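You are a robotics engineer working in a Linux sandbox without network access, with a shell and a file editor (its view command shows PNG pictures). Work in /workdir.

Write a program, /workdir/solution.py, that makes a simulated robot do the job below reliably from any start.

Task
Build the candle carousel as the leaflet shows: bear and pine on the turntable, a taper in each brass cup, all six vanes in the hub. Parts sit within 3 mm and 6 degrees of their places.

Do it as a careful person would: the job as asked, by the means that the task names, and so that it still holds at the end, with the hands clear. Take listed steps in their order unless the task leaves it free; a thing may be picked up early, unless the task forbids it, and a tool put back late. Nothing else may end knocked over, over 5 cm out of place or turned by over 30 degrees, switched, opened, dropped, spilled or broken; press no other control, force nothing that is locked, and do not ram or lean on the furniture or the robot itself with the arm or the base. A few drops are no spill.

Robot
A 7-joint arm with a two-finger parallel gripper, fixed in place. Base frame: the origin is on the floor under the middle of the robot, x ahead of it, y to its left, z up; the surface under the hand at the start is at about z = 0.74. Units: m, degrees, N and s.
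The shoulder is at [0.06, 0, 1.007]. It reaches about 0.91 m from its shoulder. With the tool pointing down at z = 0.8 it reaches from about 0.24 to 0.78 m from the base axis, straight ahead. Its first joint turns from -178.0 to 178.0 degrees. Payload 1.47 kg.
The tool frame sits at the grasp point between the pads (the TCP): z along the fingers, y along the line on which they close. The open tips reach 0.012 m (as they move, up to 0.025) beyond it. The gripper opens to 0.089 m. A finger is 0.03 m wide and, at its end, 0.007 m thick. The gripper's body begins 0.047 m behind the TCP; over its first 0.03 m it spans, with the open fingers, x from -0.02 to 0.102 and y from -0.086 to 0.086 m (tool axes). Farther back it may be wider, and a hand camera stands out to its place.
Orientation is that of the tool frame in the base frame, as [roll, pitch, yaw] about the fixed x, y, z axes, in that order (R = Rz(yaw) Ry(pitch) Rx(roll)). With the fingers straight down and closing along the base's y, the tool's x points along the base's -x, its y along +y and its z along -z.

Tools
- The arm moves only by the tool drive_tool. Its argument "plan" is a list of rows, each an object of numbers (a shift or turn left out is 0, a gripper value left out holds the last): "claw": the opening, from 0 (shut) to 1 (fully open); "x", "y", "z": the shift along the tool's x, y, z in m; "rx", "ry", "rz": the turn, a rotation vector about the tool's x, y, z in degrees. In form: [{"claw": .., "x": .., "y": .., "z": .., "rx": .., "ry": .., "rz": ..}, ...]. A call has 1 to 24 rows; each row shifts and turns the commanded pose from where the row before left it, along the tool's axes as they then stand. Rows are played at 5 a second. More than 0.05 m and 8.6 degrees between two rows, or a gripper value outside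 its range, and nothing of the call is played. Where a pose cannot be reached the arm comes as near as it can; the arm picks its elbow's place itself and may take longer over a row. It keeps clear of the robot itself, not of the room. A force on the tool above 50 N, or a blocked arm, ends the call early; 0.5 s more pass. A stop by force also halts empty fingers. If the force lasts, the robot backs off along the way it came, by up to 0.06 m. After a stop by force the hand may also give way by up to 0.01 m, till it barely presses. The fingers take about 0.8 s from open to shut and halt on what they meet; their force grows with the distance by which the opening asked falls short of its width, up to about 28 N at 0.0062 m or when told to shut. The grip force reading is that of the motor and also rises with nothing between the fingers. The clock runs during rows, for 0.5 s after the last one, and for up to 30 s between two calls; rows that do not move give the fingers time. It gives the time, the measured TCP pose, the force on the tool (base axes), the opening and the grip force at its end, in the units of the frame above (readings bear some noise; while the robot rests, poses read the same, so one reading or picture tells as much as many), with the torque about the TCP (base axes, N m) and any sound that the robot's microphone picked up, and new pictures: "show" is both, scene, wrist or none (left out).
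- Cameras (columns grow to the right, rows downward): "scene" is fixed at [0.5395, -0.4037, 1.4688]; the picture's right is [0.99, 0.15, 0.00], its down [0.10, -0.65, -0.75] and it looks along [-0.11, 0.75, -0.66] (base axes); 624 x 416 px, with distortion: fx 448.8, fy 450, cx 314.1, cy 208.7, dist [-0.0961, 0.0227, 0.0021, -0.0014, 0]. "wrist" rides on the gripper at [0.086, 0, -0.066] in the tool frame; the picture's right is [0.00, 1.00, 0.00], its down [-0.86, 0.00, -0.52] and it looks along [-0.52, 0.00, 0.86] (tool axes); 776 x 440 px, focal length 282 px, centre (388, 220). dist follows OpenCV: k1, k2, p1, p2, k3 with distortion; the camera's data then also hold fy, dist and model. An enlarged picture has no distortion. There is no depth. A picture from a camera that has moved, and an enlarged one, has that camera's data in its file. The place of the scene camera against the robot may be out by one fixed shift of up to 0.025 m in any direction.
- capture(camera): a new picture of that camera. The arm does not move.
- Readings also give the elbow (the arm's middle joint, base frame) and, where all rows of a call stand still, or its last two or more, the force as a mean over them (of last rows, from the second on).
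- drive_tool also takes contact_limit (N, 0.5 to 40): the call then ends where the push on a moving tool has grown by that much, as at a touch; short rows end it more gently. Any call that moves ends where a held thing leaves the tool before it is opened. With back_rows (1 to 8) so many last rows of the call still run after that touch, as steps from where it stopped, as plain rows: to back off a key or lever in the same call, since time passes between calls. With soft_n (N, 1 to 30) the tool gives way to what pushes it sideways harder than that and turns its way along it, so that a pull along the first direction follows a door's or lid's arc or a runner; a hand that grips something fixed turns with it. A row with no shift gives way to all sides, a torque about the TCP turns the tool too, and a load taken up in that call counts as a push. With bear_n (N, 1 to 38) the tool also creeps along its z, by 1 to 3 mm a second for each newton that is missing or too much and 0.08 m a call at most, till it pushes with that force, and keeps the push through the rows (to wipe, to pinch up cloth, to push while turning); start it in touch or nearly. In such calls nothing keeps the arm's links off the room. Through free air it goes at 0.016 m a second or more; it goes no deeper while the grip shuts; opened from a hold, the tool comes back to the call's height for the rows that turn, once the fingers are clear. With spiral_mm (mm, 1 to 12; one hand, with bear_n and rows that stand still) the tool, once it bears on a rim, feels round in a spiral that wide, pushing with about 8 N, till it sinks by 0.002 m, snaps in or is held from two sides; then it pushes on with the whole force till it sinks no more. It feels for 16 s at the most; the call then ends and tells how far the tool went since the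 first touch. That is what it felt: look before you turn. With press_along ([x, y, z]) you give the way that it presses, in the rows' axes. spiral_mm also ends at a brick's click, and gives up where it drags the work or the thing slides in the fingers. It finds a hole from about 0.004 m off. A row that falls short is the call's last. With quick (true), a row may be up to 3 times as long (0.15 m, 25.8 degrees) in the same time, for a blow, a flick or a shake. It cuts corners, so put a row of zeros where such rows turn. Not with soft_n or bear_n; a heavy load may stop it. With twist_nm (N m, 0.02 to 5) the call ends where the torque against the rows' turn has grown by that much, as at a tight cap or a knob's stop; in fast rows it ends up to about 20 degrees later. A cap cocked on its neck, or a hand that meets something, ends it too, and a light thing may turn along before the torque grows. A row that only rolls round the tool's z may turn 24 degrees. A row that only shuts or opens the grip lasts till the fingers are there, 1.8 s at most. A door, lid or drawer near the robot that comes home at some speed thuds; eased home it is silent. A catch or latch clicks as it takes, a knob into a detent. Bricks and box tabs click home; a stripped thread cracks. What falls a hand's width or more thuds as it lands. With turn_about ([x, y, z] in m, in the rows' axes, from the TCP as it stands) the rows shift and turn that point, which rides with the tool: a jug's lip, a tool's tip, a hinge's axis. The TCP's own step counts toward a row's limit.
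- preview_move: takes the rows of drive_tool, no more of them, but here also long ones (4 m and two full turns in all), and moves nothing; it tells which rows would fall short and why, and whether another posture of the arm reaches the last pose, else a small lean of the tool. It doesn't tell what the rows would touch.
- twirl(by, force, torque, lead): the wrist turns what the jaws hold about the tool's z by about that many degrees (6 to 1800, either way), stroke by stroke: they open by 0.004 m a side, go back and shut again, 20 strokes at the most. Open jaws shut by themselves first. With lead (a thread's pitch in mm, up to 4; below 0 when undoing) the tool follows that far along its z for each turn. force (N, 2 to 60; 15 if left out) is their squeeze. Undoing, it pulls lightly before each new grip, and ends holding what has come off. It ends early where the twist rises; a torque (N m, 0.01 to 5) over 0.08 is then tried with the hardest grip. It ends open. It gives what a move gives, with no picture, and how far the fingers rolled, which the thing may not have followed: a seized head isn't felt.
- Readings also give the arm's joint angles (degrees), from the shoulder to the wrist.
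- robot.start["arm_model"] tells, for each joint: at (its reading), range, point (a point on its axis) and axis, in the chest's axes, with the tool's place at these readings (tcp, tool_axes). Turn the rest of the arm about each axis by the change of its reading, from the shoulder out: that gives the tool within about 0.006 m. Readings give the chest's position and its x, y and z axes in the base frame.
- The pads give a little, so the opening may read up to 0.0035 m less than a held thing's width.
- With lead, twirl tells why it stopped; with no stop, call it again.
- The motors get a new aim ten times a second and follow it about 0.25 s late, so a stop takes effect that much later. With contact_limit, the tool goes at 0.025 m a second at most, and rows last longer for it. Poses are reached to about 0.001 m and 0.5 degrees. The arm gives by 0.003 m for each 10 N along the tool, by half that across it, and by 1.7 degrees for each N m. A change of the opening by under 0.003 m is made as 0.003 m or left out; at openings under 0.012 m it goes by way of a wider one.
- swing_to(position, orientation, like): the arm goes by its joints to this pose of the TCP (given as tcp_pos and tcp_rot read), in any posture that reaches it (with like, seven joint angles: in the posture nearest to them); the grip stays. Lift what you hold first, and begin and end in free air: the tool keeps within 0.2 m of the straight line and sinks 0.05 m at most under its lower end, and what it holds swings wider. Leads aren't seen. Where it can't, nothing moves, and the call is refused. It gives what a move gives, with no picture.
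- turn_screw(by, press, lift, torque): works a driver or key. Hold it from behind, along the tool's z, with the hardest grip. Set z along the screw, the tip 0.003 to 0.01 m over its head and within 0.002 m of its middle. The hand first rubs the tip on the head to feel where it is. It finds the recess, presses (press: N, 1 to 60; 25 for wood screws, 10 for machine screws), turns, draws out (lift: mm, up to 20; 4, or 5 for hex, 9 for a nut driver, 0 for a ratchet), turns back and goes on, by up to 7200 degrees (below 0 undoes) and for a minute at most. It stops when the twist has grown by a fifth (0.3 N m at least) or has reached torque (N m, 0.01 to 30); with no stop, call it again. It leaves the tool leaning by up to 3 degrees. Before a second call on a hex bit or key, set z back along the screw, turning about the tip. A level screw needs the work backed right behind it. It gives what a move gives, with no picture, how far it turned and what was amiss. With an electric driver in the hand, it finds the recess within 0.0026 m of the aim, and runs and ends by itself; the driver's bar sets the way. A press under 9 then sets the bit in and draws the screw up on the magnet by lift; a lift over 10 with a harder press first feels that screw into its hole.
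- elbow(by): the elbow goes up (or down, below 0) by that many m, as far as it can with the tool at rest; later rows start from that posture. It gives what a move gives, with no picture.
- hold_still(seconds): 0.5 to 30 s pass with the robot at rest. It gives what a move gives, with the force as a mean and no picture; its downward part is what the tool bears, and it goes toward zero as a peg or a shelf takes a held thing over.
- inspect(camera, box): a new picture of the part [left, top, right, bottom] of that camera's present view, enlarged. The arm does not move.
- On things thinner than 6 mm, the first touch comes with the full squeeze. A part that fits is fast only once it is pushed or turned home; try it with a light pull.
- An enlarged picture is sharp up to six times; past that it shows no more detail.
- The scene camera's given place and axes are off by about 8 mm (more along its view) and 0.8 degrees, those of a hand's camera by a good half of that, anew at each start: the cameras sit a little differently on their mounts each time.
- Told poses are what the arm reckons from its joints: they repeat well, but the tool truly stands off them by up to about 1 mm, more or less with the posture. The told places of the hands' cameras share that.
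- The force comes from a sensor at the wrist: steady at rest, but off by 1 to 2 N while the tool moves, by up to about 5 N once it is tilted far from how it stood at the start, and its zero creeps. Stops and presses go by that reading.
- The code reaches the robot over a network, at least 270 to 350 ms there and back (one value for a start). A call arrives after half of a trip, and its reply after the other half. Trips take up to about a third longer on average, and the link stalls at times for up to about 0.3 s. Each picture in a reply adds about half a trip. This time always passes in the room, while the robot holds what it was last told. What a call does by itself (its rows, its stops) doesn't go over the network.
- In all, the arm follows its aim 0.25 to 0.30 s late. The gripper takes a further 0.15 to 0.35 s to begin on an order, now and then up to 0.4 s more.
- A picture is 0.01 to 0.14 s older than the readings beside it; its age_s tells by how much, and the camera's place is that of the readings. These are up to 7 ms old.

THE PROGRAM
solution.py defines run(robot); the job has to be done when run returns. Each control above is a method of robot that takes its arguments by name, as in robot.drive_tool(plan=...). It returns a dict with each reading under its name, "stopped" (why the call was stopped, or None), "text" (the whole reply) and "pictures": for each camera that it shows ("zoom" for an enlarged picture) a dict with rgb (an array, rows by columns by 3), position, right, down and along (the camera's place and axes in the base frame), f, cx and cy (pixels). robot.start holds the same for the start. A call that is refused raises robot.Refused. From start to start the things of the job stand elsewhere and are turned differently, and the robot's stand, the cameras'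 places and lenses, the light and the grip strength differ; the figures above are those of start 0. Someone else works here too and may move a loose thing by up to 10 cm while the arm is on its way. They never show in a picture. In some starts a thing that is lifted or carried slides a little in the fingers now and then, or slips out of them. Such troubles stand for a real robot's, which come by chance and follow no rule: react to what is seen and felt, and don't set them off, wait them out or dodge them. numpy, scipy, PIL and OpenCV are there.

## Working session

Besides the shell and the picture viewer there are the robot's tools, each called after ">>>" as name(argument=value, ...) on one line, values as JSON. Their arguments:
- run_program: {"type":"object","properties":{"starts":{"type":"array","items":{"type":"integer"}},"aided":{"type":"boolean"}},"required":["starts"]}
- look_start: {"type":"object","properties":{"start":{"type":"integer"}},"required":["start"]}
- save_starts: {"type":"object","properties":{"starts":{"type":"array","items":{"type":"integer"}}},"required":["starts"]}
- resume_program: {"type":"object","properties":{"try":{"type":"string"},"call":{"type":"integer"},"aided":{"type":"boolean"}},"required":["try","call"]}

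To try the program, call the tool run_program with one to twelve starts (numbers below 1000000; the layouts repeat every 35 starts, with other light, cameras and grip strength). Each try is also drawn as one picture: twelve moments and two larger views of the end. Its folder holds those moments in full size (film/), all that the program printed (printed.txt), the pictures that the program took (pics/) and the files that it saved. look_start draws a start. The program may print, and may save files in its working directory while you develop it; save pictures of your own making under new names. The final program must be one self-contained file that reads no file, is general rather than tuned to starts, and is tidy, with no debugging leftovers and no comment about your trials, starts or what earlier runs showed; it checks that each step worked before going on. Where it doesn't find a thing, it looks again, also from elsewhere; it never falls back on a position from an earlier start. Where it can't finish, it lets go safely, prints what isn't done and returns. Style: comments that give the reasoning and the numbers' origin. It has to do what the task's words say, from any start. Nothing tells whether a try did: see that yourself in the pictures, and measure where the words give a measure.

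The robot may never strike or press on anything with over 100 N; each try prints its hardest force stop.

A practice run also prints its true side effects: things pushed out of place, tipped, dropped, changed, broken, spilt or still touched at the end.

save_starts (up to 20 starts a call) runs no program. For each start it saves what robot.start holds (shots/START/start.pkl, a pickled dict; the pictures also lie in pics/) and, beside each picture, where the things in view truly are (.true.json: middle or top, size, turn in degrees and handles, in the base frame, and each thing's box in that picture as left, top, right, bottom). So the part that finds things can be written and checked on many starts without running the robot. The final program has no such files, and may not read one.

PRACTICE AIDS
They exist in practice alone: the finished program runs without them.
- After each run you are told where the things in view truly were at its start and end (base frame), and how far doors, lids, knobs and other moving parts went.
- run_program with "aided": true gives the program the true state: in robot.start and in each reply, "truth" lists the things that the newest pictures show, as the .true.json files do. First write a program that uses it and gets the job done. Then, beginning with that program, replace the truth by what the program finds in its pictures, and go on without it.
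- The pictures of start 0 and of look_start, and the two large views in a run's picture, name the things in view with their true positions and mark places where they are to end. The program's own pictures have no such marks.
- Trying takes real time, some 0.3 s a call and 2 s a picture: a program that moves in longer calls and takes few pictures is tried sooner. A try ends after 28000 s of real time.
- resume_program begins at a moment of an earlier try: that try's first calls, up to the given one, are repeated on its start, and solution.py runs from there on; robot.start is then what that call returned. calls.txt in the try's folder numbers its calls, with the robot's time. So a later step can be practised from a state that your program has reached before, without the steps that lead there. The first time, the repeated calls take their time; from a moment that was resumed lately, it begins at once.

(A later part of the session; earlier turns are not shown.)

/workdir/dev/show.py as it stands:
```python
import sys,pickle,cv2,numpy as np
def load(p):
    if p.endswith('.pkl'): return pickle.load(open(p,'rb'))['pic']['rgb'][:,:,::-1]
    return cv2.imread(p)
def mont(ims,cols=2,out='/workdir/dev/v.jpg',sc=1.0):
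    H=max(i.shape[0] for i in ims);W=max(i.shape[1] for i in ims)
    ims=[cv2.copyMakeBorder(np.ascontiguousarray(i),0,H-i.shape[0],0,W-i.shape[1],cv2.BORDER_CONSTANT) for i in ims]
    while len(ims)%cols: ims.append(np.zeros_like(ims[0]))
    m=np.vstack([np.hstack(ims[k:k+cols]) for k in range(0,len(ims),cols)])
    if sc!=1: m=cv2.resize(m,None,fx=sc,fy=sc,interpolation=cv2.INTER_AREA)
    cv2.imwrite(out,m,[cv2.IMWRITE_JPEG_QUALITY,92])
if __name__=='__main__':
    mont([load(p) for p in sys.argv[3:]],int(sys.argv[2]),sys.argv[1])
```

```bash
cd /workdir && cat src/00_head.py src/10_geometry.py src/20_shape.py src/30_kit.py
```

```text
"""Build the candle carousel in the order of its leaflet.

Turntable on the pin, bear and pine in its rings, tapers in the cups, hub on the
spigot, three alternate vanes, then the other three.

Everything is found with the hand camera: a survey from above gives rough places,
and models of the parts are then fitted to the edges in enlarged pictures. Each
part is looked at just before it is taken, again in the fingers together with the
seat it goes into, and once more after it is let go.
"""
import collections
import functools
import itertools

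import cv2
import numpy as np
from scipy import ndimage
from scipy.spatial import ConvexHull
from scipy.spatial.transform import Rotation


class Setback(Exception):
    """A step went wrong in a way that a fresh look and another attempt may mend."""


class Slipped(Setback):
    """The held part has left the fingers."""


# ---------------------------------------------------------------------------
# Rigid motions (4 x 4 matrices, metres; angles in degrees unless told)
# ---------------------------------------------------------------------------

MM = 0.001
UP = np.array([0.0, 0.0, 1.0])


def pose(R=np.eye(3), p=(0, 0, 0)):
    T = np.eye(4)
    T[:3, :3], T[:3, 3] = R, p
    return T


def shift(x=0.0, y=0.0, z=0.0):
    return pose(p=(x, y, z))


def turn(vector):
    """Rotation matrix of a rotation vector in radians."""
    return cv2.Rodrigues(np.array(vector, float))[0]


def turn_vector(R):
    return Rotation.from_matrix(R).as_rotvec()


def rot(axis, degrees):
    return pose(turn(np.eye(3)["xyz".index(axis)] * np.radians(degrees)))


def inv(T):
    return pose(T[:3, :3].T, -T[:3, :3].T @ T[:3, 3])


def apply(T, points):
    return np.asarray(points) @ T[:3, :3].T + T[:3, 3]


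def unit(v):
    return v / np.maximum(np.linalg.norm(v, axis=-1, keepdims=True), 1e-12)


def nudge(T, step):
    """T shifted by step[:3] and turned about its own origin by step[3:] (outer axes)."""
    return pose(turn(step[3:]) @ T[:3, :3], T[:3, 3] + step[:3])


def heading(T):
    return np.degrees(np.arctan2(T[1, 0], T[0, 0]))


def lean(T):
    """Angle between the frame's z and the vertical."""
    return np.degrees(np.arccos(np.clip(T[2, 2], -1, 1)))


def gap(A, B):
    """Distance and angle between two poses."""
    return (np.linalg.norm(A[:3, 3] - B[:3, 3]),
            np.degrees(np.linalg.norm(turn_vector(A[:3, :3].T @ B[:3, :3]))))


def wrap(degrees, period=360.0):
    return (degrees + period / 2) % period - period / 2


# ---------------------------------------------------------------------------
# Shapes: edges to fit, convex solids to hide and to bump, all given in mm
# ---------------------------------------------------------------------------

COLOURS = ("table", "wood", "red", "amber", "green", "black", "white", "steel")


def circle(radius, count, centre=(0, 0)):
    a = np.arange(count) * 2 * np.pi / count
    return np.c_[np.cos(a), np.sin(a)] * radius + centre


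def rectangle(x0, x1, y0, y1):
    return np.array([(x0, y0), (x1, y0), (x1, y1), (x0, y1)], float)


def level(points, z):
    return np.c_[points, np.full(len(points), z)]


def convex_pieces(outline):
    """Cut an anticlockwise outline into triangles (ear clipping), unless it is convex."""
    def left(a, b, c):
        return (b - a)[..., 0] * (c - a)[..., 1] - (b - a)[..., 1] * (c - a)[..., 0]

    if (left(np.roll(outline, 1, 0), outline, np.roll(outline, -1, 0)) >= 0).all():
        return [outline]
    rest, pieces = list(outline), []
    while len(rest) > 3:
        for i in range(len(rest)):
            a, b, c = rest[i - 1], rest[i], rest[(i + 1) % len(rest)]
            p = np.array(rest)
            within = (left(a, b, p) > 1e-9) & (left(b, c, p) > 1e-9) & (left(c, a, p) > 1e-9)
            if left(a, b, c) > 1e-9 and not within.any():
                pieces.append(np.array([a, b, c]))
                del rest[i]
                break
        else:
            break
    return pieces + [np.array(rest)]


def skin(hull, spacing):
    """Points on a convex hull, one for each cube of that size; corners come first."""
    points = [hull.points[hull.vertices]]
    for corners in hull.points[hull.simplices]:
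        count = int(np.ptp(corners, axis=0).max() / spacing * 1.5) + 1
        i, j = np.triu_indices(count + 1)
        points.append(np.c_[i, j - i, count - j] / count @ corners)
    points = np.vstack(points)
    cubes = np.floor(points / spacing + 0.51).astype(int) @ (1, 2 ** 12, 2 ** 24)
    return points[np.unique(cubes, return_index=True)[1]]


class Shape:
    """A part as the camera sees it.

    An edge is a row of: both ends, the normals of its two faces, the widths of
    these faces, whether it only shows as an outline (the side of something
    round) and its colour.
    """

    def __init__(self, colour):
        self.colour = colour
        self.rows, self.hulls, self.hull_colours = [], [], []

    def add_edges(self, a, b, n1, n2, w1, w2, soft=False, colour=None, frame=np.eye(4)):
        one = np.ones((len(a), 1))
        R = frame[:3, :3].T
        self.rows.append(np.hstack([
            apply(frame, a * MM), apply(frame, b * MM), one * n1 @ R, one * n2 @ R,
            one * np.reshape(w1, (-1, 1)) * MM, one * np.reshape(w2, (-1, 1)) * MM,
            one * soft, one * COLOURS.index(colour or self.colour)]))

    def add_solid(self, points, colour=None, frame=np.eye(4)):
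        self.hulls.append(apply(frame, np.array(points, float) * MM))
        self.hull_colours.append(COLOURS.index(colour or self.colour))
        return self

    def prism(self, outline, z0, z1, colour=None, frame=np.eye(4)):
        """An anticlockwise outline drawn out from z0 to z1."""
        a = np.array(outline, float)
        b = np.roll(a, -1, 0)
        length = np.linalg.norm(b - a, axis=1)
        side = level(unit(b - a)[:, ::-1] * (1, -1), 0)
        across = np.ptp(a, axis=0).min()
        for z, face in ((z0, -UP), (z1, UP)):
            self.add_edges(level(a, z), level(b, z), side, face, z1 - z0, across,
                           colour=colour, frame=frame)
        self.add_edges(level(a, z0), level(a, z1), side, np.roll(side, 1, 0), length,
                       np.roll(length, 1), colour=colour, frame=frame)
        for piece in convex_pieces(a):
            self.add_solid(np.r_[level(piece, z0), level(piece, z1)], colour, frame)
        return self

    def lathe(self, profile, centre=(0, 0), colour=None, count=48):
        """A turned piece; the profile lists (radius, height) from the bottom up."""
        p = np.array([(0, profile[0][1]), *profile, (0, profile[-1][1])], float)
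        length = np.linalg.norm(np.diff(p, axis=0), axis=1)
        slope = unit(np.diff(p, axis=0))
        out = unit(circle(1, count) + np.roll(circle(1, count), -1, 0))
        normals = [level(out * dz, -dr) for dr, dz in slope]
        rings = [level(circle(r, count, centre), z) for r, z in p]
        for i in range(1, len(p) - 1):
            self.add_edges(rings[i], np.roll(rings[i], -1, 0), normals[i - 1], normals[i],
                           length[i - 1], length[i], colour=colour)
            if p[i + 1, 1] > p[i, 1]:
                self.add_edges(rings[i], rings[i + 1], normals[i], np.roll(normals[i], 1, 0),
                               length[i], length[i], True, colour)
                self.add_solid(np.r_[rings[i][::3], rings[i + 1][::3]], colour)
        return self

    def hole(self, outline, z, face=UP, colour=None):
        """The mouth of a hole in a level face."""
        a = level(outline, z)
        self.add_edges(a, np.roll(a, -1, 0), face, face, 10, 10, colour=colour)
        return self

    def done(self, spacing=2.5):
        """Work out the solids' planes, and a cloud of surface points `spacing` mm apart."""
        self.edges = np.vstack(self.rows) if self.rows else np.zeros((0, 16))
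        hulls = [ConvexHull(points) for points in self.hulls]
        planes = [np.unique(hull.equations.round(6), axis=0) for hull in hulls]
        self.planes = np.vstack(planes)
        self.first_plane = np.cumsum([0] + [len(p) for p in planes[:-1]])
        self.corners = np.vstack(self.hulls)
        self.centre = (self.corners.min(0) + self.corners.max(0)) / 2
        self.radius = np.linalg.norm(self.corners - self.centre, axis=1).max()
        if spacing:
            skins = [skin(hull, spacing * MM) for hull in hulls]
            self.mass_centre = np.average([(s.min(0) + s.max(0)) / 2 for s in skins], axis=0,
                                          weights=[hull.volume for hull in hulls])
            self.cloud = np.vstack(skins)
            self.cloud_colours = np.repeat(self.hull_colours, [len(s) for s in skins])
        return self

    def resting(self, down):
        """The stable pose on a level surface in which `down` points most nearly down."""
        hull = ConvexHull(self.corners)
        normals, heights = hull.equations[:, :3], -hull.equations @ np.r_[self.mass_centre, 1]
        # A face is stable where the foot of the centre of mass lies within the hull.
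        feet = self.mass_centre + normals * heights[:, None]
        stable = (feet @ normals.T + hull.equations[:, 3]).max(1) < 0.01 * MM
        face = np.argmax(np.where(stable, normals @ down, -9))
        axis = unit(np.cross(normals[face], -UP) + (1e-9, 0, 0))
        R = turn(axis * np.arccos(np.clip(-normals[face, 2], -1, 1)))
        return pose(R, (0, 0, -hull.equations[face, 3]))

    def hides(self, points, eye):
        """Which points (own frame) lie behind or within this shape, seen from the eye."""
        reach = np.linalg.norm(eye - points, axis=1)
        ray = (eye - points) / reach[:, None]
        hidden = np.zeros(len(points), bool)
        near = np.linalg.norm(np.cross(self.centre - points, ray), axis=1) < self.radius
        # The solids are shrunk by 0.1 mm, so that an edge is not hidden by its own faces.
        height = points[near] @ self.planes[:, :3].T + self.planes[:, 3] + 0.1 * MM
        rate = ray[near] @ self.planes[:, :3].T
        t = -height / np.where(np.abs(rate) < 1e-9, 1e-9, rate)
        enter = np.maximum.reduceat(np.where(rate < -1e-9, t, 0), self.first_plane, axis=1)
        leave = np.minimum.reduceat(np.where(rate >= -1e-9, t, 9), self.first_plane, axis=1)
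        hidden[near] = (np.maximum(enter, 0) < np.minimum(leave, reach[near, None])).any(1)
        return hidden

    def clearance(self, points):
        """A lower bound of each point's distance (own frame); below 0 within."""
        height = points @ self.planes[:, :3].T + self.planes[:, 3]
        return np.maximum.reduceat(height, self.first_plane, axis=1).min(1)


# ---------------------------------------------------------------------------
# The kit: sizes in mm, measured on the parts; z is up as they are built in
# ---------------------------------------------------------------------------

TABLE = 0.74                # the work surface, as given with the robot
UPRIGHT = rot("x", 90)      # stands an outline up in the x-z plane
CUPS = [rot("z", 90 + 120 * k) @ shift(94.2 * MM, 0, 23 * MM) for k in range(3)]
RINGS = [rot("z", 180 * k) @ shift(39 * MM, 0, 6 * MM) @ rot("z", -90) for k in range(2)]
SOCKETS = [rot("z", 60 * k) @ shift(19.1 * MM, 0, 18 * MM) for k in range(6)]
WASHER = shift(z=28 * MM)   # where the turntable sits on the base
COLLAR = shift(z=135 * MM)  # where the hub sits on the turntable
BORES = [shift(55 * MM * k, 0, 6 * MM) for k in (-1, 0, 1)]
SLOTS = [shift(-12.8 * MM, 65 * MM * k, 24.7 * MM) @ rot("y", 5) for k in (-1, 0, 1)]


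def base_shape():
    shape = Shape("red").lathe([(115, 0), (115, 16), (110, 22)], count=96)
    shape.lathe([(11, 22), (11, 28)], colour="amber")
    shape.lathe([(3, 28), (3, 77), (1.5, 79)], colour="steel")
    for cup in CUPS:
        centre = cup[:2, 3] / MM
        shape.lathe([(16, 22), (16, 23), (13, 23), (13, 40)], centre, "amber")
        shape.hole(circle(11.1, 24, centre), 40, colour="amber")
    return shape.done(4)


def turntable_shape():
    shape = Shape("wood").lathe([(60, 0), (60, 6), (9, 6), (9, 124), (13, 131.3), (13, 135),
                                 (5, 135), (5, 149), (3, 151)])
    for ring in RINGS:
        centre = ring[:2, 3] / MM
        shape.lathe([(17.1, 6), (17.1, 11.7)], centre).hole(circle(15.3, 24, centre), 11.7)
    return shape.done()


def pine_shape():
    half = [(4, 10), (4, 18.5), (19, 18.5), (8, 34.5), (15, 34.5), (5, 50.5), (10, 50.5)]
    outline = half + [(0, 68)] + [(-x, z) for x, z in reversed(half)]
    shape = Shape("wood").lathe([(14, 0), (14, 10)])
    return shape.prism(outline, -3.9, 3.9, "green", UPRIGHT).done()


def bear_shape():
    outline = [(-18.5, 10), (-13.4, 10), (-10.4, 22.2), (-7, 10), (-1.3, 10), (-5.5, 22.6),
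               (2.8, 23.2), (2.8, 10), (7.4, 10), (8.9, 22.2), (12, 10), (18.3, 10),
               (15.5, 14.2), (14.6, 25.2), (19.4, 27.6), (25.7, 27.4), (26.5, 29.6),
               (23.1, 34.7), (18.9, 37.8), (17.2, 40.5), (14.7, 40), (9.1, 44), (3.6, 41.7),
               (-5, 43.3), (-13.1, 42.3), (-17.1, 36.9), (-19.1, 27.9)]
    shape = Shape("wood").lathe([(14, 0), (14, 10)])
    return shape.prism(outline, -4, 4, "black", UPRIGHT).done()


def taper_shape():
    shape = Shape("amber").lathe([(9, 0), (9, 76), (3, 85)])
    return shape.lathe([(0.8, 85), (0.8, 91)], colour="white").done()


def hub_shape():
    shape = Shape("red").lathe([(28.2, 0), (28.2, 18)]).hole(circle(5.5, 24), 18)
    for socket in SOCKETS:
        mouth = level(rectangle(-4.25, 4.25, -4.25, 4.25), 0) * MM
        shape.hole(apply(socket, mouth)[:, :2] / MM, 18)
    return shape.hole(circle(5.5, 24), 0, -UP).done()


def vane_shape():
    """The origin is where the peg leaves the shank; x runs out to the blade."""
    shape = Shape("wood").prism(rectangle(-4, 4, -3.9, 3.9), -11.5, 0)
    shape.add_solid(np.r_[level(rectangle(-4, 4, -3.9, 3.9), -11.5),
                          level(rectangle(-2.5, 2.5, -2.4, 2.4), -13)])
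    shape.prism(rectangle(-4, 42, -3.9, 3.9), 0, 12)
    blade = [(36, -9), (92, -23), (104, -13), (107, 0), (104, 13), (92, 23), (36, 9)]
    return shape.prism(blade, -1.4, 1.4, frame=shift(z=6 * MM) @ rot("x", 30)).done()


def block_shape():
    shape = Shape("wood").prism(rectangle(-85, 85, -25, 25), 0, 22)
    for bore in BORES:
        shape.hole(circle(10.2, 24, bore[:2, 3] / MM), 22)
    return shape.done(4)


def holder_shape():
    shape = Shape("wood").prism(rectangle(-32.5, 32.5, -90, 90), 0, 8)
    shape.prism(rectangle(-24.6, -2.4, -90, 90), 8, 24)
    for slot in SLOTS:
        shape.hole(rectangle(-4.25, 4.25, -4.25, 4.25) + slot[:2, 3] / MM, 24)
    return shape.done(3)


def leaflet_shape():
    """A standing card, taken as the wedge that holds it and its foot."""
    wedge = [(-96.5, 0), (96.5, 0), (47, 265)]
    return Shape("white").prism(wedge, -210, 210, frame=rot("z", 90) @ UPRIGHT).done(10)


class Kind:
    """A sort of thing.

    period: the turn about z after which it looks the same (0 if it is round).
    downs:  the sides that it may lie on after a fall, besides standing as built in.
    entry:  how far (mm) it sinks from first touching its seat to sitting in it.
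    nose:   the point (mm) that meets the seat first.
    """

    def __init__(self, name, shape, period, downs=(), entry=0, nose=(0, 0, 0)):
        self.name, self.shape, self.period = name, shape, period
        self.rests = [shape.resting(np.array(down, float)) for down in (-UP, *downs)]
        self.entry, self.nose = entry * MM, np.array(nose) * MM


SIDES = ((0, 1, 0), (0, -1, 0))
BASE = Kind("base", base_shape(), 120)
TURNTABLE = Kind("turntable", turntable_shape(), 180, [(1, 0, 0.3)], entry=51)
BEAR = Kind("bear", bear_shape(), 360, SIDES, entry=5.7)
PINE = Kind("pine", pine_shape(), 180, SIDES[:1], entry=5.7)
TAPER = Kind("taper", taper_shape(), 0, [(1, 0, 0)], entry=17)
HUB = Kind("hub", hub_shape(), 60, [UP, (1, 0, 0)], entry=16)
VANE = Kind("vane", vane_shape(), 360, [SIDES[0], (0, -0.5, 0.87)], entry=13, nose=(0, 0, -13))
BLOCK = Kind("candle block", block_shape(), 180)
HOLDER = Kind("vane holder", holder_shape(), 360)
LEAFLET = Kind("leaflet", leaflet_shape(), 360)
```

```bash
cd /workdir && cat src/40_arm.py; cat dev/lib.py dev/t3.py dev/spy.py dev/c1.py
```

```text
# ---------------------------------------------------------------------------
# The hand and the arm
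# ---------------------------------------------------------------------------

FULL_OPENING = 0.089
# The hand camera in the tool frame, as given with the robot (it looks 31 degrees inward).
MOUNT = shift(0.0865, 0, -0.0663) @ rot("y", -31.1) @ rot("z", 90)


def fingertip(opening):
    """How far the tips stand beyond the TCP: 12 mm when open, swinging on 55 mm links."""
    return 0.012 + np.sqrt(0.055 ** 2 - (opening / 2 - 0.009) ** 2) - 0.042


def hand_boxes(opening):
    """Boxes (low corner, high corner) round the half of the hand with y >= 0."""
    y, z = opening / 2 / MM, fingertip(opening) / MM
    return MM * np.array([
        [(-15, y, z - 40), (15, y + 7, z)],                     # pad
        [(-9, y, z - 52), (9, y + 13, z - 8)],                  # plate behind it
        [(-14, y, z - 52), (14, y + 20, z - 35)],               # its hinge
        [(-16, 0, -47), (16, y + 32, z - 46)],                  # links, widening upward
        [(-16, 0, -105), (16, min(y + 53, 87), z - 54)],
        [(-28, 0, -152), (28, 52, -47)],                        # housing
        [(-50, 0, -125), (0, 20, -83)],                         # connector
        [(75, 0, -94), (114, 14, -55)],                         # camera
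        [(0, 0, -160), (100, 20, -85)],                         # its bracket
        [(-46, 0, -290), (46, 46, -150)]])                      # wrist


def box_clearance(boxes, points):
    """Distance from the boxes, mirrored in y, to each point (tool frame); below 0 within."""
    folded = np.c_[points[:, 0], np.abs(points[:, 1]), points[:, 2]][:, None]
    low = np.where(boxes[:, 0] == 0, -1, boxes[:, 0]) * (0, 1, 0) + boxes[:, 0] * (1, 0, 1)
    outside = np.maximum(low - folded, folded - boxes[:, 1])
    return (np.sqrt((np.maximum(outside, 0) ** 2).sum(2)) + np.minimum(outside.max(2), 0)).min(1)


def box_corners(boxes):
    """Eight corners of each box and of its mirror image."""
    pick = np.array(list(itertools.product((0, 1), repeat=3)))
    corners = boxes[:, pick, np.arange(3)]
    return np.r_[corners, corners * (1, -1, 1)]


def pointing_down(yaw, tilt=0.0):
    """Tool axes with x towards `yaw` and the fingers tilted from straight down towards it."""
    return rot("z", yaw) @ rot("x", 180) @ rot("y", tilt)


class Kinematics:
    """The arm's chain from robot.start, for many postures at once (radians)."""

    def __init__(self, start):
        model, chest = start["arm_model"], np.array(start["chest position"])
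        self.zero, self.limits = np.radians(model["at"]), np.radians(model["range"])
        self.points, self.axes = model["point"] + chest, unit(np.array(model["axis"]))
        self.tool = pose(Rotation.from_matrix(np.transpose(model["tool_axes"])).as_matrix(),
                         model["tcp"] + chest)
        self.shoulder = self.points[1]
        # Narrower than the joints allow: leaning back, the elbow meets the stand's mast; the arm
        # is straight with joint 4 near 22 and folded at 170; a forearm rolled far is near a flip.
        self.limits[1, 0] = np.radians(-27)
        self.limits[2:5] = np.radians([(-55, 55), (27, 168), (-88, 88)])

    def forward(self, q):
        """Tool poses, and a point on and the direction of each joint's axis."""
        R, t = np.tile(np.eye(3), (len(q), 1, 1)), np.zeros((len(q), 3))
        points, axes = np.zeros((2, len(q), 7, 3))
        for j in range(7):
            points[:, j], axes[:, j] = R @ self.points[j] + t, R @ self.axes[j]
            R = R @ Rotation.from_rotvec(np.outer(q[:, j] - self.zero[j], self.axes[j])).as_matrix()
            t = points[:, j] - R @ self.points[j]
        T = np.tile(np.eye(4), (len(q), 1, 1))
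        T[:, :3, :3], T[:, :3, 3] = R, t
        return T @ self.tool, points, axes

    def inverse(self, poses, seed=None):
        """Elbow-up postures for the poses, and the room (degrees) left to the nearest limit."""
        poses = np.reshape(poses, (-1, 4, 4))
        if seed is None:
            wrist = poses[:, :3, 3] - 0.25 * poses[:, :3, 2] - self.shoulder
            q = np.tile(np.radians([0, 25, 0, 85, 0, 60, 0]), (len(poses), 1))
            q[:, 0] = np.arctan2(wrist[:, 1], wrist[:, 0])
            left = np.swapaxes(self.forward(q)[0], 1, 2)[:, :3, :3] @ poses[:, :3, :3]
            q[:, 6] = np.arctan2(left[:, 1, 0] - left[:, 0, 1], left[:, 0, 0] + left[:, 1, 1])
        else:
            q = np.array(seed, float) * np.ones((len(poses), 1))
        # A faint pull keeps the elbow upright (joint 3) and the forearm unrolled (joint 5).
        pull = np.array([0, 0, 2e-4, 0, 2e-5, 0, 0])
        for step in range(24):
            T, points, axes = self.forward(q)
            miss = np.c_[poses[:, :3, 3] - T[:, :3, 3],
                         0.2 * turn_vector(poses[:, :3, :3] @ np.swapaxes(T[:, :3, :3], 1, 2))]
            J = np.concatenate([np.cross(axes, T[:, None, :3, 3] - points), 0.2 * axes], 2)
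            weight = pull * (step < 18)
            change = np.linalg.solve(J @ np.swapaxes(J, 1, 2) + np.diag(weight + 1e-4),
                                     J @ miss[..., None] - (weight * q)[..., None])[..., 0]
            q += change / np.maximum(1, np.abs(change).max(1) / 0.4)[:, None]
            q[:, 3] = np.maximum(q[:, 3], np.radians(23))
        if seed is None:
            q[:, 6] = wrap(q[:, 6], 2 * np.pi)
        room = np.degrees(np.minimum(q - self.limits[:, 0], self.limits[:, 1] - q))
        return q, np.where(np.linalg.norm(miss, axis=1) < MM, room.min(1), -99)

    def link_spheres(self, q):
        """Centres of 60 mm spheres that cover the forearm and the wrist."""
        points = self.forward(q)[1]
        share = np.linspace(0, 1, 7)[:, None]
        forearm = points[:, None, 3] * (1 - share) + points[:, None, 5] * share
        return np.concatenate([forearm, points[:, None, 5:7].mean(2)], 1)


def between(A, B, step=0.04):
    """Poses along the straight line from A (left out) to B, within a row's limits."""
    distance, angle = gap(A, B)
    count = int(max(1, np.ceil(distance / step), np.ceil(angle / 8)))
    change = np.r_[B[:3, 3] - A[:3, 3], turn_vector(B[:3, :3] @ A[:3, :3].T)]
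    return [nudge(A, change * (k + 1) / count) for k in range(count)]


class Arm:
    """Moves the tool. Rows count from the commanded pose, so that is tracked as `aim`."""

    def __init__(self, robot):
        self.robot, self.chain = robot, Kinematics(robot.start)
        self.holding = False
        self.note(robot.start)
        self.aim = self.pose

    def note(self, reply):
        self.pose = pose(Rotation.from_euler("xyz", reply["tcp_rot"], degrees=True).as_matrix(),
                         reply["tcp_pos"])
        self.joints, self.opening = np.radians(reply["joint angles"]), reply["width"]
        return reply["stopped"]

    def follow(self, poses, **options):
        """Play the poses as rows. Tells whether a touch ended them early."""
        poses = [T for A, B in zip([self.aim, *poses], poses) for T in between(A, B, 0.045)]
        for first in range(0, len(poses), 24):
            batch, rows = poses[first:first + 24], []
            for A, B in zip([self.aim, *batch], batch):
                step = inv(A) @ B
                values = np.r_[step[:3, 3], np.degrees(turn_vector(step[:3, :3]))]
                rows.append(dict(zip(("x", "y", "z", "rx", "ry", "rz"), values.tolist())))
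            stopped = self.note(self.robot.drive_tool(plan=rows, **options))
            if stopped:
                # The aim stays on the rows' line, as far along it as the tool got.
                line = [T for A, B in zip([self.aim, *batch], batch) for T in between(A, B, MM / 4)]
                batch = [min(line, key=lambda T: np.dot(gap(T, self.pose), (1, 0.002)))]
            if self.arrive(batch[-1], stopped, "contact_limit" in options):
                return True
        return False

    def arrive(self, aim, stopped, feeling=False):
        """Take stock after a move. Beyond the joints' dead band (1 mm, 0.5 degrees) the
        reading is trusted over the tracked aim, whose small errors add up on long ways."""
        distance, angle = gap(aim, self.pose)
        self.aim = pose((self.pose if angle > 0.8 else aim)[:3, :3],
                        (self.pose if distance > 1.5 * MM else aim)[:3, 3])
        if self.holding and ("left" in str(stopped) or self.opening < 3 * MM):
            self.holding = False
            raise Slipped("the part left the fingers")
        if (stopped and not feeling) or distance > 12 * MM or angle > 4:
            raise Setback(f"the arm fell short: {stopped or 'out of reach'}")
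        return bool(stopped)

    def move(self, goal, step=0.04, **options):
        return self.follow(between(self.aim, goal, step) + [goal], **options)

    def settle(self, goal, within=0.45 * MM):
        """Come closer to the goal than the joints' dead band allows in one move."""
        self.move(goal)
        for _ in range(3):
            distance, angle = gap(goal, self.pose)
            if distance < within and angle < 0.6:
                break
            self.move(goal @ inv(self.pose) @ self.aim)

    def swing(self, goal, joints):
        """Go by the joints, which also undoes the elbow's drift; by rows if that is refused."""
        angles = Rotation.from_matrix(goal[:3, :3]).as_euler("xyz", degrees=True)
        try:
            reply = self.robot.swing_to(position=goal[:3, 3].tolist(), orientation=angles.tolist(),
                                        like=np.degrees(joints).tolist())
        except self.robot.Refused:
            way = self.chain.forward(np.linspace(self.joints, joints, 12)[1:-1])[0]
            self.follow([*way, goal])
        else:
            self.arrive(goal, self.note(reply))

    def grip(self, opening):
        """Open or shut the fingers; the second row gives them time to come to rest."""
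        claw = float(np.clip(opening / FULL_OPENING, 0, 1))
        self.note(self.robot.drive_tool(plan=[{"claw": claw}, {"claw": claw}]))
import glob,os
_src=''.join(open(f).read() for f in sorted(glob.glob('/workdir/src/*.py')))
open('/workdir/dev/_all.py','w').write(_src)
exec(compile(_src,'/workdir/dev/_all.py','exec'))
import pickle,time,sys,json
sys.path.insert(0,'/workdir/dev')
from show import mont
np.set_printoptions(precision=1,suppress=True,linewidth=170)
def overlay(v,bodies,im=None,others=()):
    im=v.rgb[:,:,::-1].copy() if im is None else im
    for sh,T in bodies:
        e=Edges(sh,T,v,0.001,others)
        if e.count:
            for p,s in zip(e.pixels,e.outline): cv2.circle(im,(int(p[0]*16),int(p[1]*16)),12,(255,0,255) if s else (255,255,0),-1,cv2.LINE_AA,4)
    return im
def eul(T): return Rotation.from_matrix(T[:3,:3]).as_euler('xyz',degrees=True)
NAMES={'base':'base','turntable':'turntable','bear':'bear','pine':'pine','taper':'taper','hub':'hub','vane':'carousel vane','candle block':'block','vane holder':'holder','leaflet':'leaflet'}
def versus(kind,T,tr):
    P=apply(T,kind.shape.corners); c=apply(T,kind.shape.centre)
    t=[t for t in tr if NAMES[kind.name] in t['name']]
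    if not t: return 'no truth'
    t=min(t,key=lambda t:np.linalg.norm(c[:2]-t['centre'][:2]))
    return f"d{(c-t['centre'])*1e3} yaw {wrap(heading(T)-t['yaw'],kind.period or 1):.0f} tilt {lean(T):.0f}/{t['tilt']}"
from lib import *
for f in sys.argv[1:]:
    o,tr=pickle.load(open(f+'/data.pkl','rb')); lens=Lens(); t0=time.time()
    V=lambda n:[View(d['pic'],d['T'],d['width'],lens) for d in o if d['name']==n]
    vs=V('survey'); lens.learn_hue(vs); top=TopView(vs,(0.45,0.2),0.85); out=top.table_outline()
    s,T=top.search(BASE,out)[0]; F=fit(BASE.shape,T,vs); print(f,'base',round(s,2),round(F.support,2),versus(BASE,F.pose,tr),round(time.time()-t0,1))
    T=calibrate(lens,BASE.shape,F.pose,V('base')+vs); m=offset_to(np.eye(4),lens.correction)
    print(' cal',np.round(m[:3]*1e3,2).tolist(),np.degrees(m[3:]).round(2).tolist(),[round(fit(BASE.shape,T,[v],reaches=()).support,2) for v in V('base')],versus(BASE,T,tr))
    known=[(BASE.shape,T)]
    for kind,n in((LEAFLET,1),(HUB,1),(TURNTABLE,1),(HOLDER,2),(BLOCK,1),(BEAR,1),(PINE,1),(VANE,6)):
        top.explain(known); t0=time.time()
        c=top.search(kind,out,heights=(0,0.012) if kind is VANE else (0,),most=n+2); t1=time.time()
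        for s,T in c[:n+1]:
            F=fit(kind.shape,T,vs,FREE if kind is VANE else STANDING,others=known); print('  ',kind.name,round(s,2),round(F.support,2),round(F.seen,1),versus(kind,F.pose,tr))
        print('   time',round(t1-t0,1),round(time.time()-t1,1))
        known+=[(kind.shape,fit(kind.shape,T,vs,others=known).pose) for s,T in c[:n]]
    mont([overlay(v,known) for v in (vs[1],vs[2],vs[3],vs[7])],2,'v.jpg')

import pickle, traceback
PREVIEW=False
class Spy:
    def __init__(s,robot):
        s.robot=robot; s.start=robot.start; s.Refused=robot.Refused; s.f=open('log.txt','w',buffering=1); s.n=0
    def __getattr__(s,name):
        def call(**kw):
            s.n+=1
            if PREVIEW and name=='drive_tool': s.f.write('   PREVIEW '+s.robot.preview_move(plan=kw['plan'])['text'][:600]+'\n')
            try: r=getattr(s.robot,name)(**kw)
            except s.Refused as e:
                s.f.write(f'   #{s.n} {name} REFUSED {e}\n'); raise
            if 'tcp_pos' in r:
                s.f.write(f"   #{s.n} {name} t{r['clock']} n{len(kw.get('plan',[]))} {r['tcp_pos']} {r['tcp_rot']} w{r['width']} F{r['wrist_force']} q{[round(x) for x in r['joint angles']]} {r['text'][:r['text'].find('clock')][:300]!r}\n")
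            if PREVIEW and name=='drive_tool': s.f.write('   TEXT '+repr(r['text'][-350:])+'\n')
            return r
        return call
_run=run
def run(robot):
    spy=Spy(robot)
    try: _run(spy)
    except Exception: spy.f.write(traceback.format_exc()); print('CRASH',traceback.format_exc()[-200:])

import pickle
def run(robot):
    arm=Arm(robot); K=arm.chain; out=[]; truth={}
    def cam(p,yaw,tilt):
        T=pointing_down(yaw,31.1+tilt); T[:3,3]=np.array(p)-T[:3,:3]@MOUNT[:3,3]; return T
    def go(T):
        q,room=K.inverse(T)
        if room[0]<2: print('unreach',T[:3,3]); return False
        n=int(abs(q[0]-arm.joints)[0]/0.9)+1
        for x in np.linspace(arm.joints,q[0],n+1)[1:]: arm.swing(K.forward(x[None])[0][0],x)
        return True
    def shot(name,pt=None,half=0):
        box=[0,0,776,440]
        if pt is not None:
            q=apply(inv(arm.pose@MOUNT),pt); u,v=q[:2]/q[2]*282+(388,220); h=max(220/6,282*half/q[2]); w=h*388/220
            box=[int(x) for x in (max(0,u-w),max(0,v-h),min(776,u+w),min(440,v+h))]
        r=robot.inspect(camera='wrist',box=box)
        out.append(dict(name=name,pic=r['pictures']['zoom'],T=arm.pose,width=arm.opening,box=box))
        for t in r['truth']: truth[(t['name'],*np.round(t['centre'],2))]=t
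    T=arm.aim.copy(); T[2,3]=1.10; arm.move(T)
    az0=np.degrees(np.arctan2(T[1,3],T[0,3]-.06))
    H=shift(.06,0,1.1)@rot('z',az0)@shift(.45)@pointing_down(np.clip(-np.degrees(arm.joints[6]),-120,120)); arm.swing(H,K.inverse(H)[0][0])
    st=[(0.57,a,-16) for a in(100,60,25,-10,-50)]+[(0.72,a,4) for a in(-35,0,30,60,95)]
    for i,(r,a,t) in enumerate(st):
        go(cam(apply(shift(.06,0,1.19)@rot('z',a),(r,0,0)),a,t))
        shot('survey')
    k=0
    for t in list(truth.values()):
        c=np.array(t['centre']); az=np.degrees(np.arctan2(c[1],c[0]-.06)); F=shift(c[0],c[1],1.14)@rot('z',az)
        if t['name']=='carousel vane' and abs(t['tilt']-5)>1:
            k+=1
            for d in((0.12,0.17,0),(-0.05,0,0),(0.12,-0.17,0)):
                if go(cam(apply(F,d),az,(-12 if np.hypot(*c[:2])<0.62 else 5))): shot('vane%d'%k,c,0.065)
        if t['name']=='carousel base':
            for d,yaw,tilt in(((0.05,0,0),0,-15),((0.25,0.0,0),0,-31),((0,.15,0),90,-20),((0.2,0,0),0,-5),((0,-.15,0),-90,-20)):
                if go(cam(apply(F,d),az+yaw,tilt)): shot('base',c-(0,0,.015),0.125)
    pickle.dump((out,list(truth.values())),open('data.pkl','wb')); print(len(out))
```

```bash
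cd /workdir && cat src/50_vision.py
```

```text
# ---------------------------------------------------------------------------
# Pictures, and fitting a shape's edges to them
# ---------------------------------------------------------------------------

# Each colour's range in log(red / green), log(blue / green) and log(green), counted from the
# table's own green: that takes out the camera's colour cast and most of its exposure.
HUES = {"table": ((-0.13, 0.16), (-0.15, 0.10), (-1.6, 0.8)),
        "wood": ((0.22, 0.75), (-0.52, 0.00), (-1.6, 9)),
        "red": ((0.50, 9), (-0.05, 9), (-9, 9)),
        "amber": ((0.10, 1.10), (-9, -0.45), (-9, 9)),
        "green": ((-9, -0.13), (-9, 0.2), (-9, 0.2)),
        "black": ((0.08, 0.44), (0.00, 0.60), (-9, -0.05)),
        "white": ((0.10, 0.33), (0.07, 0.32), (0.0, 9)),
        "steel": ((-9, 9), (-9, 9), (-9, 9))}
HUE_RANGES = np.array([HUES[name] for name in COLOURS], np.float32)


def hues(rgb):
    logs = np.log(np.maximum(rgb, 0) + np.float32(6))
    return np.stack([logs[..., 0] - logs[..., 1], logs[..., 2] - logs[..., 1], logs[..., 1]], -1)


class Lens:
    """What is learnt about the hand camera: its true seat, and how it shows the table."""

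    def __init__(self):
        self.correction, self.table_hue = np.eye(4), np.zeros(3, np.float32)

    def learn_hue(self, views):
        samples = np.vstack([hues(view.blurred(1.0)[::4, ::4]).reshape(-1, 3) for view in views])
        self.table_hue = np.median(samples[(samples[:, :2] < -0.05).all(1)], axis=0)

    def likeness(self, rgb, colour):
        """From 0 to 1: how well the pixels match the colour (an index, or one for each row)."""
        hue, ranges = hues(rgb) - self.table_hue, HUE_RANGES[colour]
        inside = np.minimum(hue - ranges[..., 0], ranges[..., 1] - hue) / (0.08, 0.08, 0.3)
        return np.clip(inside.min(-1) + 0.5, 0, 1).astype(np.float32)


@functools.lru_cache(64)
def hand_shape(opening_mm):
    """The part of the hand that its camera can see, a little enlarged away from the grip."""
    boxes = hand_boxes(opening_mm * MM)[:6] + MM * np.array([(-0.7, 0, 0), (0.7, 0.7, 0.7)])
    boxes[:, 0, 2] = np.maximum(boxes[:, 0, 2], -70 * MM)
    shape = Shape("black")
    for corners in box_corners(boxes):
        shape.add_solid(corners / MM)
    return shape.done(0)


class View:
    """One picture of the hand camera, with where the hand was."""

    def __init__(self, picture, tool, opening, lens):
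        self.rgb, self.f, self.lens, self.tool = picture["rgb"], picture["f"], lens, tool
        self.centre = np.array([picture["cx"], picture["cy"]]) - 0.5
        self.size = np.array(self.rgb.shape[1::-1])
        axes = np.transpose([picture["right"], picture["down"], picture["along"]])
        self.told = pose(Rotation.from_matrix(axes).as_matrix(), picture["position"])
        self.hand = hand_shape(round(opening / MM * 2) / 2)
        self.cache = {}

    @property
    def camera(self):
        return self.told @ self.lens.correction

    def project(self, points):
        """Pixels and depths of points in the base frame."""
        X = apply(inv(self.camera), points)
        return X[..., :2] / np.maximum(X[..., 2:], 1e-3) * self.f + self.centre, X[..., 2]

    def shows(self, points, border=3):
        pixels, depth = self.project(points)
        return (depth > 0.02) & ((pixels > border) & (pixels < self.size - 1 - border)).all(-1)

    def blurred(self, sigma):
        """Blurred by the nearest power of two; kept as bytes to spare memory."""
        sigma = 2.0 ** round(np.log2(sigma))
        if sigma not in self.cache:
            self.cache[sigma] = cv2.GaussianBlur(self.rgb, (0, 0), 0.8 * sigma)
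        return self.cache[sigma].astype(np.float32)

    def colour_map(self, colour):
        if colour not in self.cache:
            likeness = self.lens.likeness(self.blurred(1.0), COLOURS.index(colour))
            self.cache[colour] = (255 * likeness).astype(np.uint8)
        return self.cache[colour]

    def cover(self, bodies):
        """A mask of the pixels that these (shape, pose) pairs take up."""
        mask = np.zeros(self.size[::-1], np.uint8)
        for shape, T in bodies:
            for hull in shape.hulls:
                pixels, depth = self.project(apply(T, hull))
                if depth.min() > 0.005:
                    cv2.fillConvexPoly(mask, cv2.convexHull(pixels.round().astype(np.int32)), 1)
        return cv2.dilate(mask, np.ones((3, 3), np.uint8))

    def hidden(self, points, bodies):
        """Which points lie behind the hand or behind these (shape, pose) pairs."""
        eye, hidden = self.camera[:3, 3], np.zeros(len(points), bool)
        for shape, T in [(self.hand, self.tool), *bodies]:
            hidden |= shape.hides(apply(inv(T), points), apply(inv(T), eye))
        return hidden


class Edges:
    """Points along a shape's visible edges in one view, each matched to an edge in the picture.

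    offset is how far (m, at the point's depth) the picture's edge lies along the normal.
    """

    def __init__(self, shape, T, view, reach, others=(), most=260):
        self.view = view
        self.sample(shape, T, others, most)
        self.count = len(self.points)
        if self.count:
            self.match(reach)

    def sample(self, shape, T, others, most):
        view, E = self.view, shape.edges
        eye = apply(inv(T), view.camera[:3, 3])
        sight = unit(eye - E[:, :3])
        facing = np.c_[(sight * E[:, 6:9]).sum(1), (sight * E[:, 9:12]).sum(1)]
        (a, depth), (b, far_depth) = (view.project(apply(T, E[:, k:k + 3])) for k in (0, 3))
        outline = (facing[:, 0] > 0) != (facing[:, 1] > 0)
        # A crease counts only where both its faces are some pixels wide.
        crease = (E[:, 14] == 0) & ((facing * E[:, 12:14]).min(1) * view.f > 3.5 * depth)
        framed = ((np.maximum(a, b) > 0) & (np.minimum(a, b) < view.size)).all(1)
        length = np.linalg.norm(b - a, axis=1) * ((outline | crease) & framed)
        ends = np.cumsum(length * (np.minimum(depth, far_depth) > 0.02))
        spacing = max(3.0, ends[-1] / most)
        along = np.arange(spacing / 2, ends[-1], spacing)
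        e = np.searchsorted(ends, along)
        own = E[e, 3:6] + (E[e, :3] - E[e, 3:6]) * ((ends[e] - along) / length[e])[:, None]
        points = apply(T, own)
        keep = view.shows(points) & ~shape.hides(own, eye)
        keep[keep] = ~view.hidden(points[keep], others)
        e, self.points = e[keep], points[keep]
        self.pixels, self.depth = view.project(self.points)
        self.outline, self.colour = outline[e], E[e, 15].astype(int)
        normal = unit(b - a)[e][:, ::-1] * (1, -1)
        outward = view.project(apply(T, own[keep] + MM * (E[e, 6:9] + E[e, 9:12])))[0] - self.pixels
        self.normal = np.where((normal * outward).sum(1, keepdims=True) < 0, -normal, normal)
        self.share = keep.sum() / max(len(keep), 1)

    def match(self, reach):
        view, rows = self.view, np.arange(self.count)
        scale = self.depth / view.f
        reach = max(reach / np.median(scale), 2.0)
        step = max(0.5, reach / 10)
        ruler, image = np.arange(-16, 17) * step, view.blurred(max(step, 1.0))
        profile = 0
        for aside in (-1.5, 0, 1.5):
            start = self.pixels + self.normal[:, ::-1] * (1, -1) * aside * max(step, 1.0)
            grid = (start[:, None] + self.normal[:, None] * ruler[:, None]).astype(np.float32)
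            profile = profile + cv2.remap(image, grid[..., 0], grid[..., 1], cv2.INTER_CUBIC,
                                          borderMode=cv2.BORDER_REPLICATE) / 3
        slope = np.linalg.norm(profile[:, 4:-2] - profile[:, 2:-4], axis=2)
        before, middle, after = slope[:, :-2], slope[:, 1:-1], slope[:, 2:]
        contrast = middle / min(step, 1.0) / (profile[:, 4:-4].mean(2) + 30)
        strength = contrast ** 2 / (contrast ** 2 + 0.07 ** 2)
        # An outline is best where the part's colour ends; a crease has that colour on both sides.
        own = view.lens.likeness(profile, self.colour[:, None])
        inner, outer = (own[:, :-8] + own[:, 1:-7]) / 2, (own[:, 8:] + own[:, 7:-1]) / 2
        fitting = inner * np.where(self.outline[:, None], 1 - 0.6 * outer, 0.4 + 0.6 * outer)
        merit = ((middle > before) & (middle >= after)) * strength * (0.15 + fitting)
        merit *= np.exp(-0.5 * (ruler[4:-4] / (0.7 * reach)) ** 2)
        best = merit.argmax(1)
        a, b, c = before[rows, best], middle[rows, best], after[rows, best]
        peak = np.clip(0.5 * (a - c) / np.minimum(a - 2 * b + c, -1e-6), -0.5, 0.5)
        self.offset = (ruler[4:-4][best] + peak * step) * scale
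        self.quality = (merit.max(1) > 0) * strength[rows, best] * (0.3 + 0.7 * inner[rows, best])
        self.importance = np.where(self.outline, 1.0, 0.4)
        # What a view can be off by: the model's sizes, the camera's seat, a part of a pixel.
        self.noise = 0.1 * MM + 0.0015 * np.median(self.depth) + 0.3 * np.median(scale)

    def gradient(self):
        """How the offset's aim changes as a point moves (base frame)."""
        slant = (self.normal * (self.pixels - self.view.centre)).sum(1) / self.view.f
        return np.c_[self.normal, -slant] @ self.view.camera[:3, :3].T

    def weight(self):
        """The errors within a view go together, so it counts as a dozen measurements at most."""
        return self.quality * self.importance * 12 / max(self.count, 40) / self.noise ** 2

    def support(self):
        """How much of the edges is borne out by the picture, and how much there is in all."""
        close = np.exp(-0.5 * (self.offset / (0.7 * self.noise)) ** 2)
        part = self.importance * self.share / self.count
        return np.array([(part * close * self.quality).sum(), part.sum()])


def robust_step(J, offset, weight, noise, reach, stiffness, pull):
    """Least squares with a prior; offsets far from the bulk count less in each round."""
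    step = np.zeros(J.shape[1])
    for width in (1.0, 0.7, 0.5, 0.35, 0.25):
        misfit = (offset - J @ step) / np.maximum(width * reach, 0.6 * noise)
        w = weight / (1 + misfit ** 2) ** 2
        step = np.linalg.solve(J.T @ (J * w[:, None]) + stiffness,
                               J.T @ (w * offset) + stiffness @ pull)
    return step


def stiffness_of(sigma, axes=np.eye(3)):
    """The prior's weights from its spreads: three in mm and three in degrees, along `axes`."""
    spread = np.r_[np.array(sigma[:3]) * MM, np.radians(sigma[3:])]
    frame = np.kron(np.eye(2), axes)
    return frame @ np.diag(spread ** -2.0) @ frame.T


def offset_to(T, goal):
    return np.r_[goal[:3, 3] - T[:3, 3], turn_vector(goal[:3, :3] @ T[:3, :3].T)]


# Spreads of a pose's prior: shifts in mm, turns in degrees.
STANDING = (15, 15, 0.6, 0.15, 0.15, 25)
FREE = (15, 15, 12, 30, 30, 30)
# How far (mm) edges are looked for in each round of a fit.
FROM_AFAR, NEARBY = (9, 6, 4, 2.5, 1.5, 1), (3, 2, 1.2, 0.8)

Fit = collections.namedtuple("Fit", "pose support seen")


def fit(shape, prior, views, sigma=STANDING, reaches=FROM_AFAR, others=(), axes=np.eye(3),
        start=None):
    """Move the shape till its edges lie on those in the pictures.

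    support is the share of its edges that the pictures bear out; seen counts the views,
    each by the share of the edges that it shows.
    """
    T, stiffness = prior if start is None else start, stiffness_of(sigma, axes)
    for reach in (*reaches, None):
        found = [Edges(shape, T, view, (reach or 1) * MM, others) for view in views]
        found = [edges for edges in found if edges.count >= 6]
        if not found:
            return Fit(T, 0.0, 0.0)
        if reach is None:
            borne_out, total = sum(edges.support() for edges in found)
            return Fit(T, borne_out / total, sum(edges.share for edges in found))
        G = np.vstack([edges.gradient() for edges in found])
        arm = np.vstack([edges.points for edges in found]) - T[:3, 3]
        T = nudge(T, robust_step(
            np.c_[G, np.cross(arm, G)], np.concatenate([edges.offset for edges in found]),
            np.concatenate([edges.weight() for edges in found]),
            np.concatenate([np.full(edges.count, edges.noise) for edges in found]),
            reach * MM, stiffness, offset_to(T, prior)))


def calibrate(lens, shape, T, views, others=()):
    """Fit the camera's seat together with a standing thing of known size; gives its pose.

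    The seat is given as off by about 5 mm and half a degree. Views with the hand turned
    differently tell it from the thing's place.
    """
    stiffness = stiffness_of(STANDING)
    stiffness = np.block([[stiffness, 0 * stiffness],
                          [0 * stiffness, stiffness_of((6, 6, 6, 0.8, 0.8, 0.8))]])
    prior = T
    for reach in (12, 12, *FROM_AFAR, 1):
        found = [Edges(shape, T, view, reach * MM, others, 500) for view in views]
        found = [edges for edges in found if edges.count >= 6]
        if not found:
            break
        rows = []
        for edges in found:
            G, camera = edges.gradient(), edges.view.camera
            seen = G @ camera[:3, :3]
            rows.append(np.c_[G, np.cross(edges.points - T[:3, 3], G), -seen,
                              -np.cross(apply(inv(camera), edges.points), seen)])
        step = robust_step(
            np.vstack(rows), np.concatenate([edges.offset for edges in found]),
            np.concatenate([4 * edges.weight() for edges in found]),
            np.concatenate([np.full(edges.count, edges.noise) for edges in found]), reach * MM,
            stiffness, np.r_[offset_to(T, prior), -offset_to(np.eye(4), lens.correction)])
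        T, lens.correction = nudge(T, step[:6]), lens.correction @ nudge(np.eye(4), step[6:])
    return T


# ---------------------------------------------------------------------------
# Searching the table for a kind of thing
# ---------------------------------------------------------------------------

CELL, STOREY = 3 * MM, 6 * MM


@functools.lru_cache(None)
def template(kind, rest):
    """Points of the top side, with their colours, and points just outside its outline."""
    cloud = apply(kind.rests[rest], kind.shape.cloud)
    cell = max(CELL, kind.shape.radius / 22)
    index = np.round(cloud[:, :2] / cell).astype(int)
    low = index.min(0) - 4
    top = np.full(index.max(0) - low + 5, -1)
    order = np.argsort(cloud[:, 2])
    top[tuple((index[order] - low).T)] = order
    filled = top >= 0
    away, nearest = ndimage.distance_transform_edt(~ndimage.binary_closing(filled),
                                                   return_indices=True)
    within = top[ndimage.binary_erosion(filled, [[0, 1, 0], [1, 1, 1], [0, 1, 0]])]
    ring = (away > 1) & (away <= 2)
    beside = top[tuple(nearest[:, ring])]
    outside = np.c_[(np.argwhere(ring) + low) * cell, cloud[beside, 2]][beside >= 0]
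    within = within[np.linspace(0, len(within) - 1, min(len(within), 70)).astype(int)]
    outside = outside[np.linspace(0, len(outside) - 1, min(len(outside), 45)).astype(int)]
    return cloud[within], kind.shape.cloud_colours[within], outside


class TopView:
    """Several pictures laid onto level planes over a square of the table.

    A point on a thing's top has that thing's colour in every picture, so a pose can be
    scored by looking its template's points up at their own heights.
    """

    def __init__(self, views, centre, half):
        self.views, self.low = views, np.array(centre[:2]) - half
        self.count = int(2 * half / CELL)
        self.clear = [255 - 255 * view.cover([(view.hand, view.tool)]) for view in views]
        self.explain([])

    def explain(self, bodies):
        """What these known (shape, pose) pairs cover speaks neither for nor against a find."""
        self.covered, self.layers = [view.cover(bodies) for view in self.views], {}

    def layer(self, colour, storey):
        if (colour, storey) not in self.layers:
            total = np.zeros((self.count, self.count), np.float32)
            for view, clear, covered in zip(self.views, self.clear, self.covered):
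                image = (clear if colour == "clear" else clear * covered if colour == "known"
                         else np.minimum(view.colour_map(colour), clear) * (1 - covered))
                M = inv(view.camera) @ shift(*self.low, TABLE + storey * STOREY)
                H = np.array([[view.f, 0, view.centre[0]], [0, view.f, view.centre[1]], [0, 0, 1]])
                H = H @ np.c_[M[:3, 1] * CELL, M[:3, 0] * CELL, M[:3, 3]]
                steps = np.arange(self.count, dtype=np.float32)
                ahead = H[2, 0] * steps + H[2, 1] * steps[:, None] + H[2, 2] > 0.02
                total += ahead * cv2.warpPerspective(image, H, total.shape,
                                                     flags=cv2.INTER_LINEAR | cv2.WARP_INVERSE_MAP)
            if colour != "clear":
                total /= np.maximum(self.layer("clear", storey), 255)
            self.layers[colour, storey] = total
        return self.layers[colour, storey]

    def table_outline(self):
        green = ndimage.binary_opening(self.layer("table", 0) > 0.5, np.ones((3, 3)))
        labels, _ = ndimage.label(ndimage.binary_closing(green, np.ones((5, 5))))
        largest = np.argmax(np.bincount(labels.ravel())[1:]) + 1
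        return ConvexHull(np.argwhere(labels == largest) * CELL + self.low).equations

    def search(self, kind, outline, rests=(0,), heights=(0,), most=6):
        """The likeliest poses, as (score, pose), best first; a perfect match scores 1."""
        finds = []
        for rest, height in itertools.product(rests, heights):
            finds += self.scan(kind, rest, height, outline, most)
        kept = []
        for score, T in sorted(finds, key=lambda find: -find[0]):
            if not any(alike(kind, T, other, 0.3 * kind.shape.radius, 25) for _, other in kept):
                kept.append((score, T))
        return kept[:most]

    def scan(self, kind, rest, height, outline, most):
        within, colours, outside = template(kind, rest)
        storeys = np.round((np.r_[within[:, 2], outside[:, 2]] + height) / STOREY).astype(int)
        storeys = np.where(storeys > 8, storeys // 3 * 3 + 1, storeys)
        own = kind.shape.colour
        maps = {key: self.layer(COLOURS[key[0]], key[1]) + 0.4 * self.layer("known", key[1])
                for key in set(zip(colours, storeys))}
        layers = ([maps[key].ravel() for key in zip(colours, storeys)]
                  + [self.layer(own, storey).ravel() for storey in storeys[len(within):]])
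        weights = np.r_[np.full(len(within), 1 / len(within)), np.full(len(outside), -1 / len(outside))]
        # Only cells that show the colour of the template's middle point can be its place.
        middle = np.argmin(np.linalg.norm(within[:, :2] - within[:, :2].mean(0), axis=1))
        cells = np.argwhere(self.layer(COLOURS[colours[middle]], storeys[middle]) > 0.25)
        places = cells * CELL + self.low
        stride = 1 + int(kind.shape.radius / 0.08)
        cells = cells[((places @ outline[:, :2].T + outline[:, 2]).max(1) < 0.02)
                      & (cells % stride == 0).all(1)]
        if not len(cells):
            return []
        points = np.r_[within, outside] - within[middle]
        period = 360 if rest else kind.period or 1
        finds, flat = [], cells @ (self.count, 1)
        for yaw in np.arange(0, period, 6 if kind.shape.radius > 0.05 else 12):
            hops = np.round(apply(rot("z", yaw), points)[:, :2] / CELL).astype(int) @ (self.count, 1)
            score = sum(w * layer.take(flat + hop, mode="clip")
                        for w, layer, hop in zip(weights, layers, hops))
            for _ in range(min(most, 4)):
                best = score.argmax()
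                T = (shift(*(cells[best] * CELL + self.low), TABLE + height) @ rot("z", yaw)
                     @ shift(*-within[middle, :2]) @ kind.rests[rest])
                finds.append((float(score[best]), T))
                score[np.abs(cells - cells[best]).max(1) * CELL < 0.5 * kind.shape.radius] = -9
        return [find for find in finds if find[0] > 0.2]


def alike(kind, A, B, distance, angle):
    """Whether two poses agree that closely, allowing for the kind's symmetry."""
    if np.linalg.norm(apply(A, kind.shape.centre) - apply(B, kind.shape.centre)) > distance:
        return False
    change = inv(A) @ B
    spin = wrap(heading(change), kind.period) if kind.period else 0
    return lean(change) < angle and abs(spin) < angle
```

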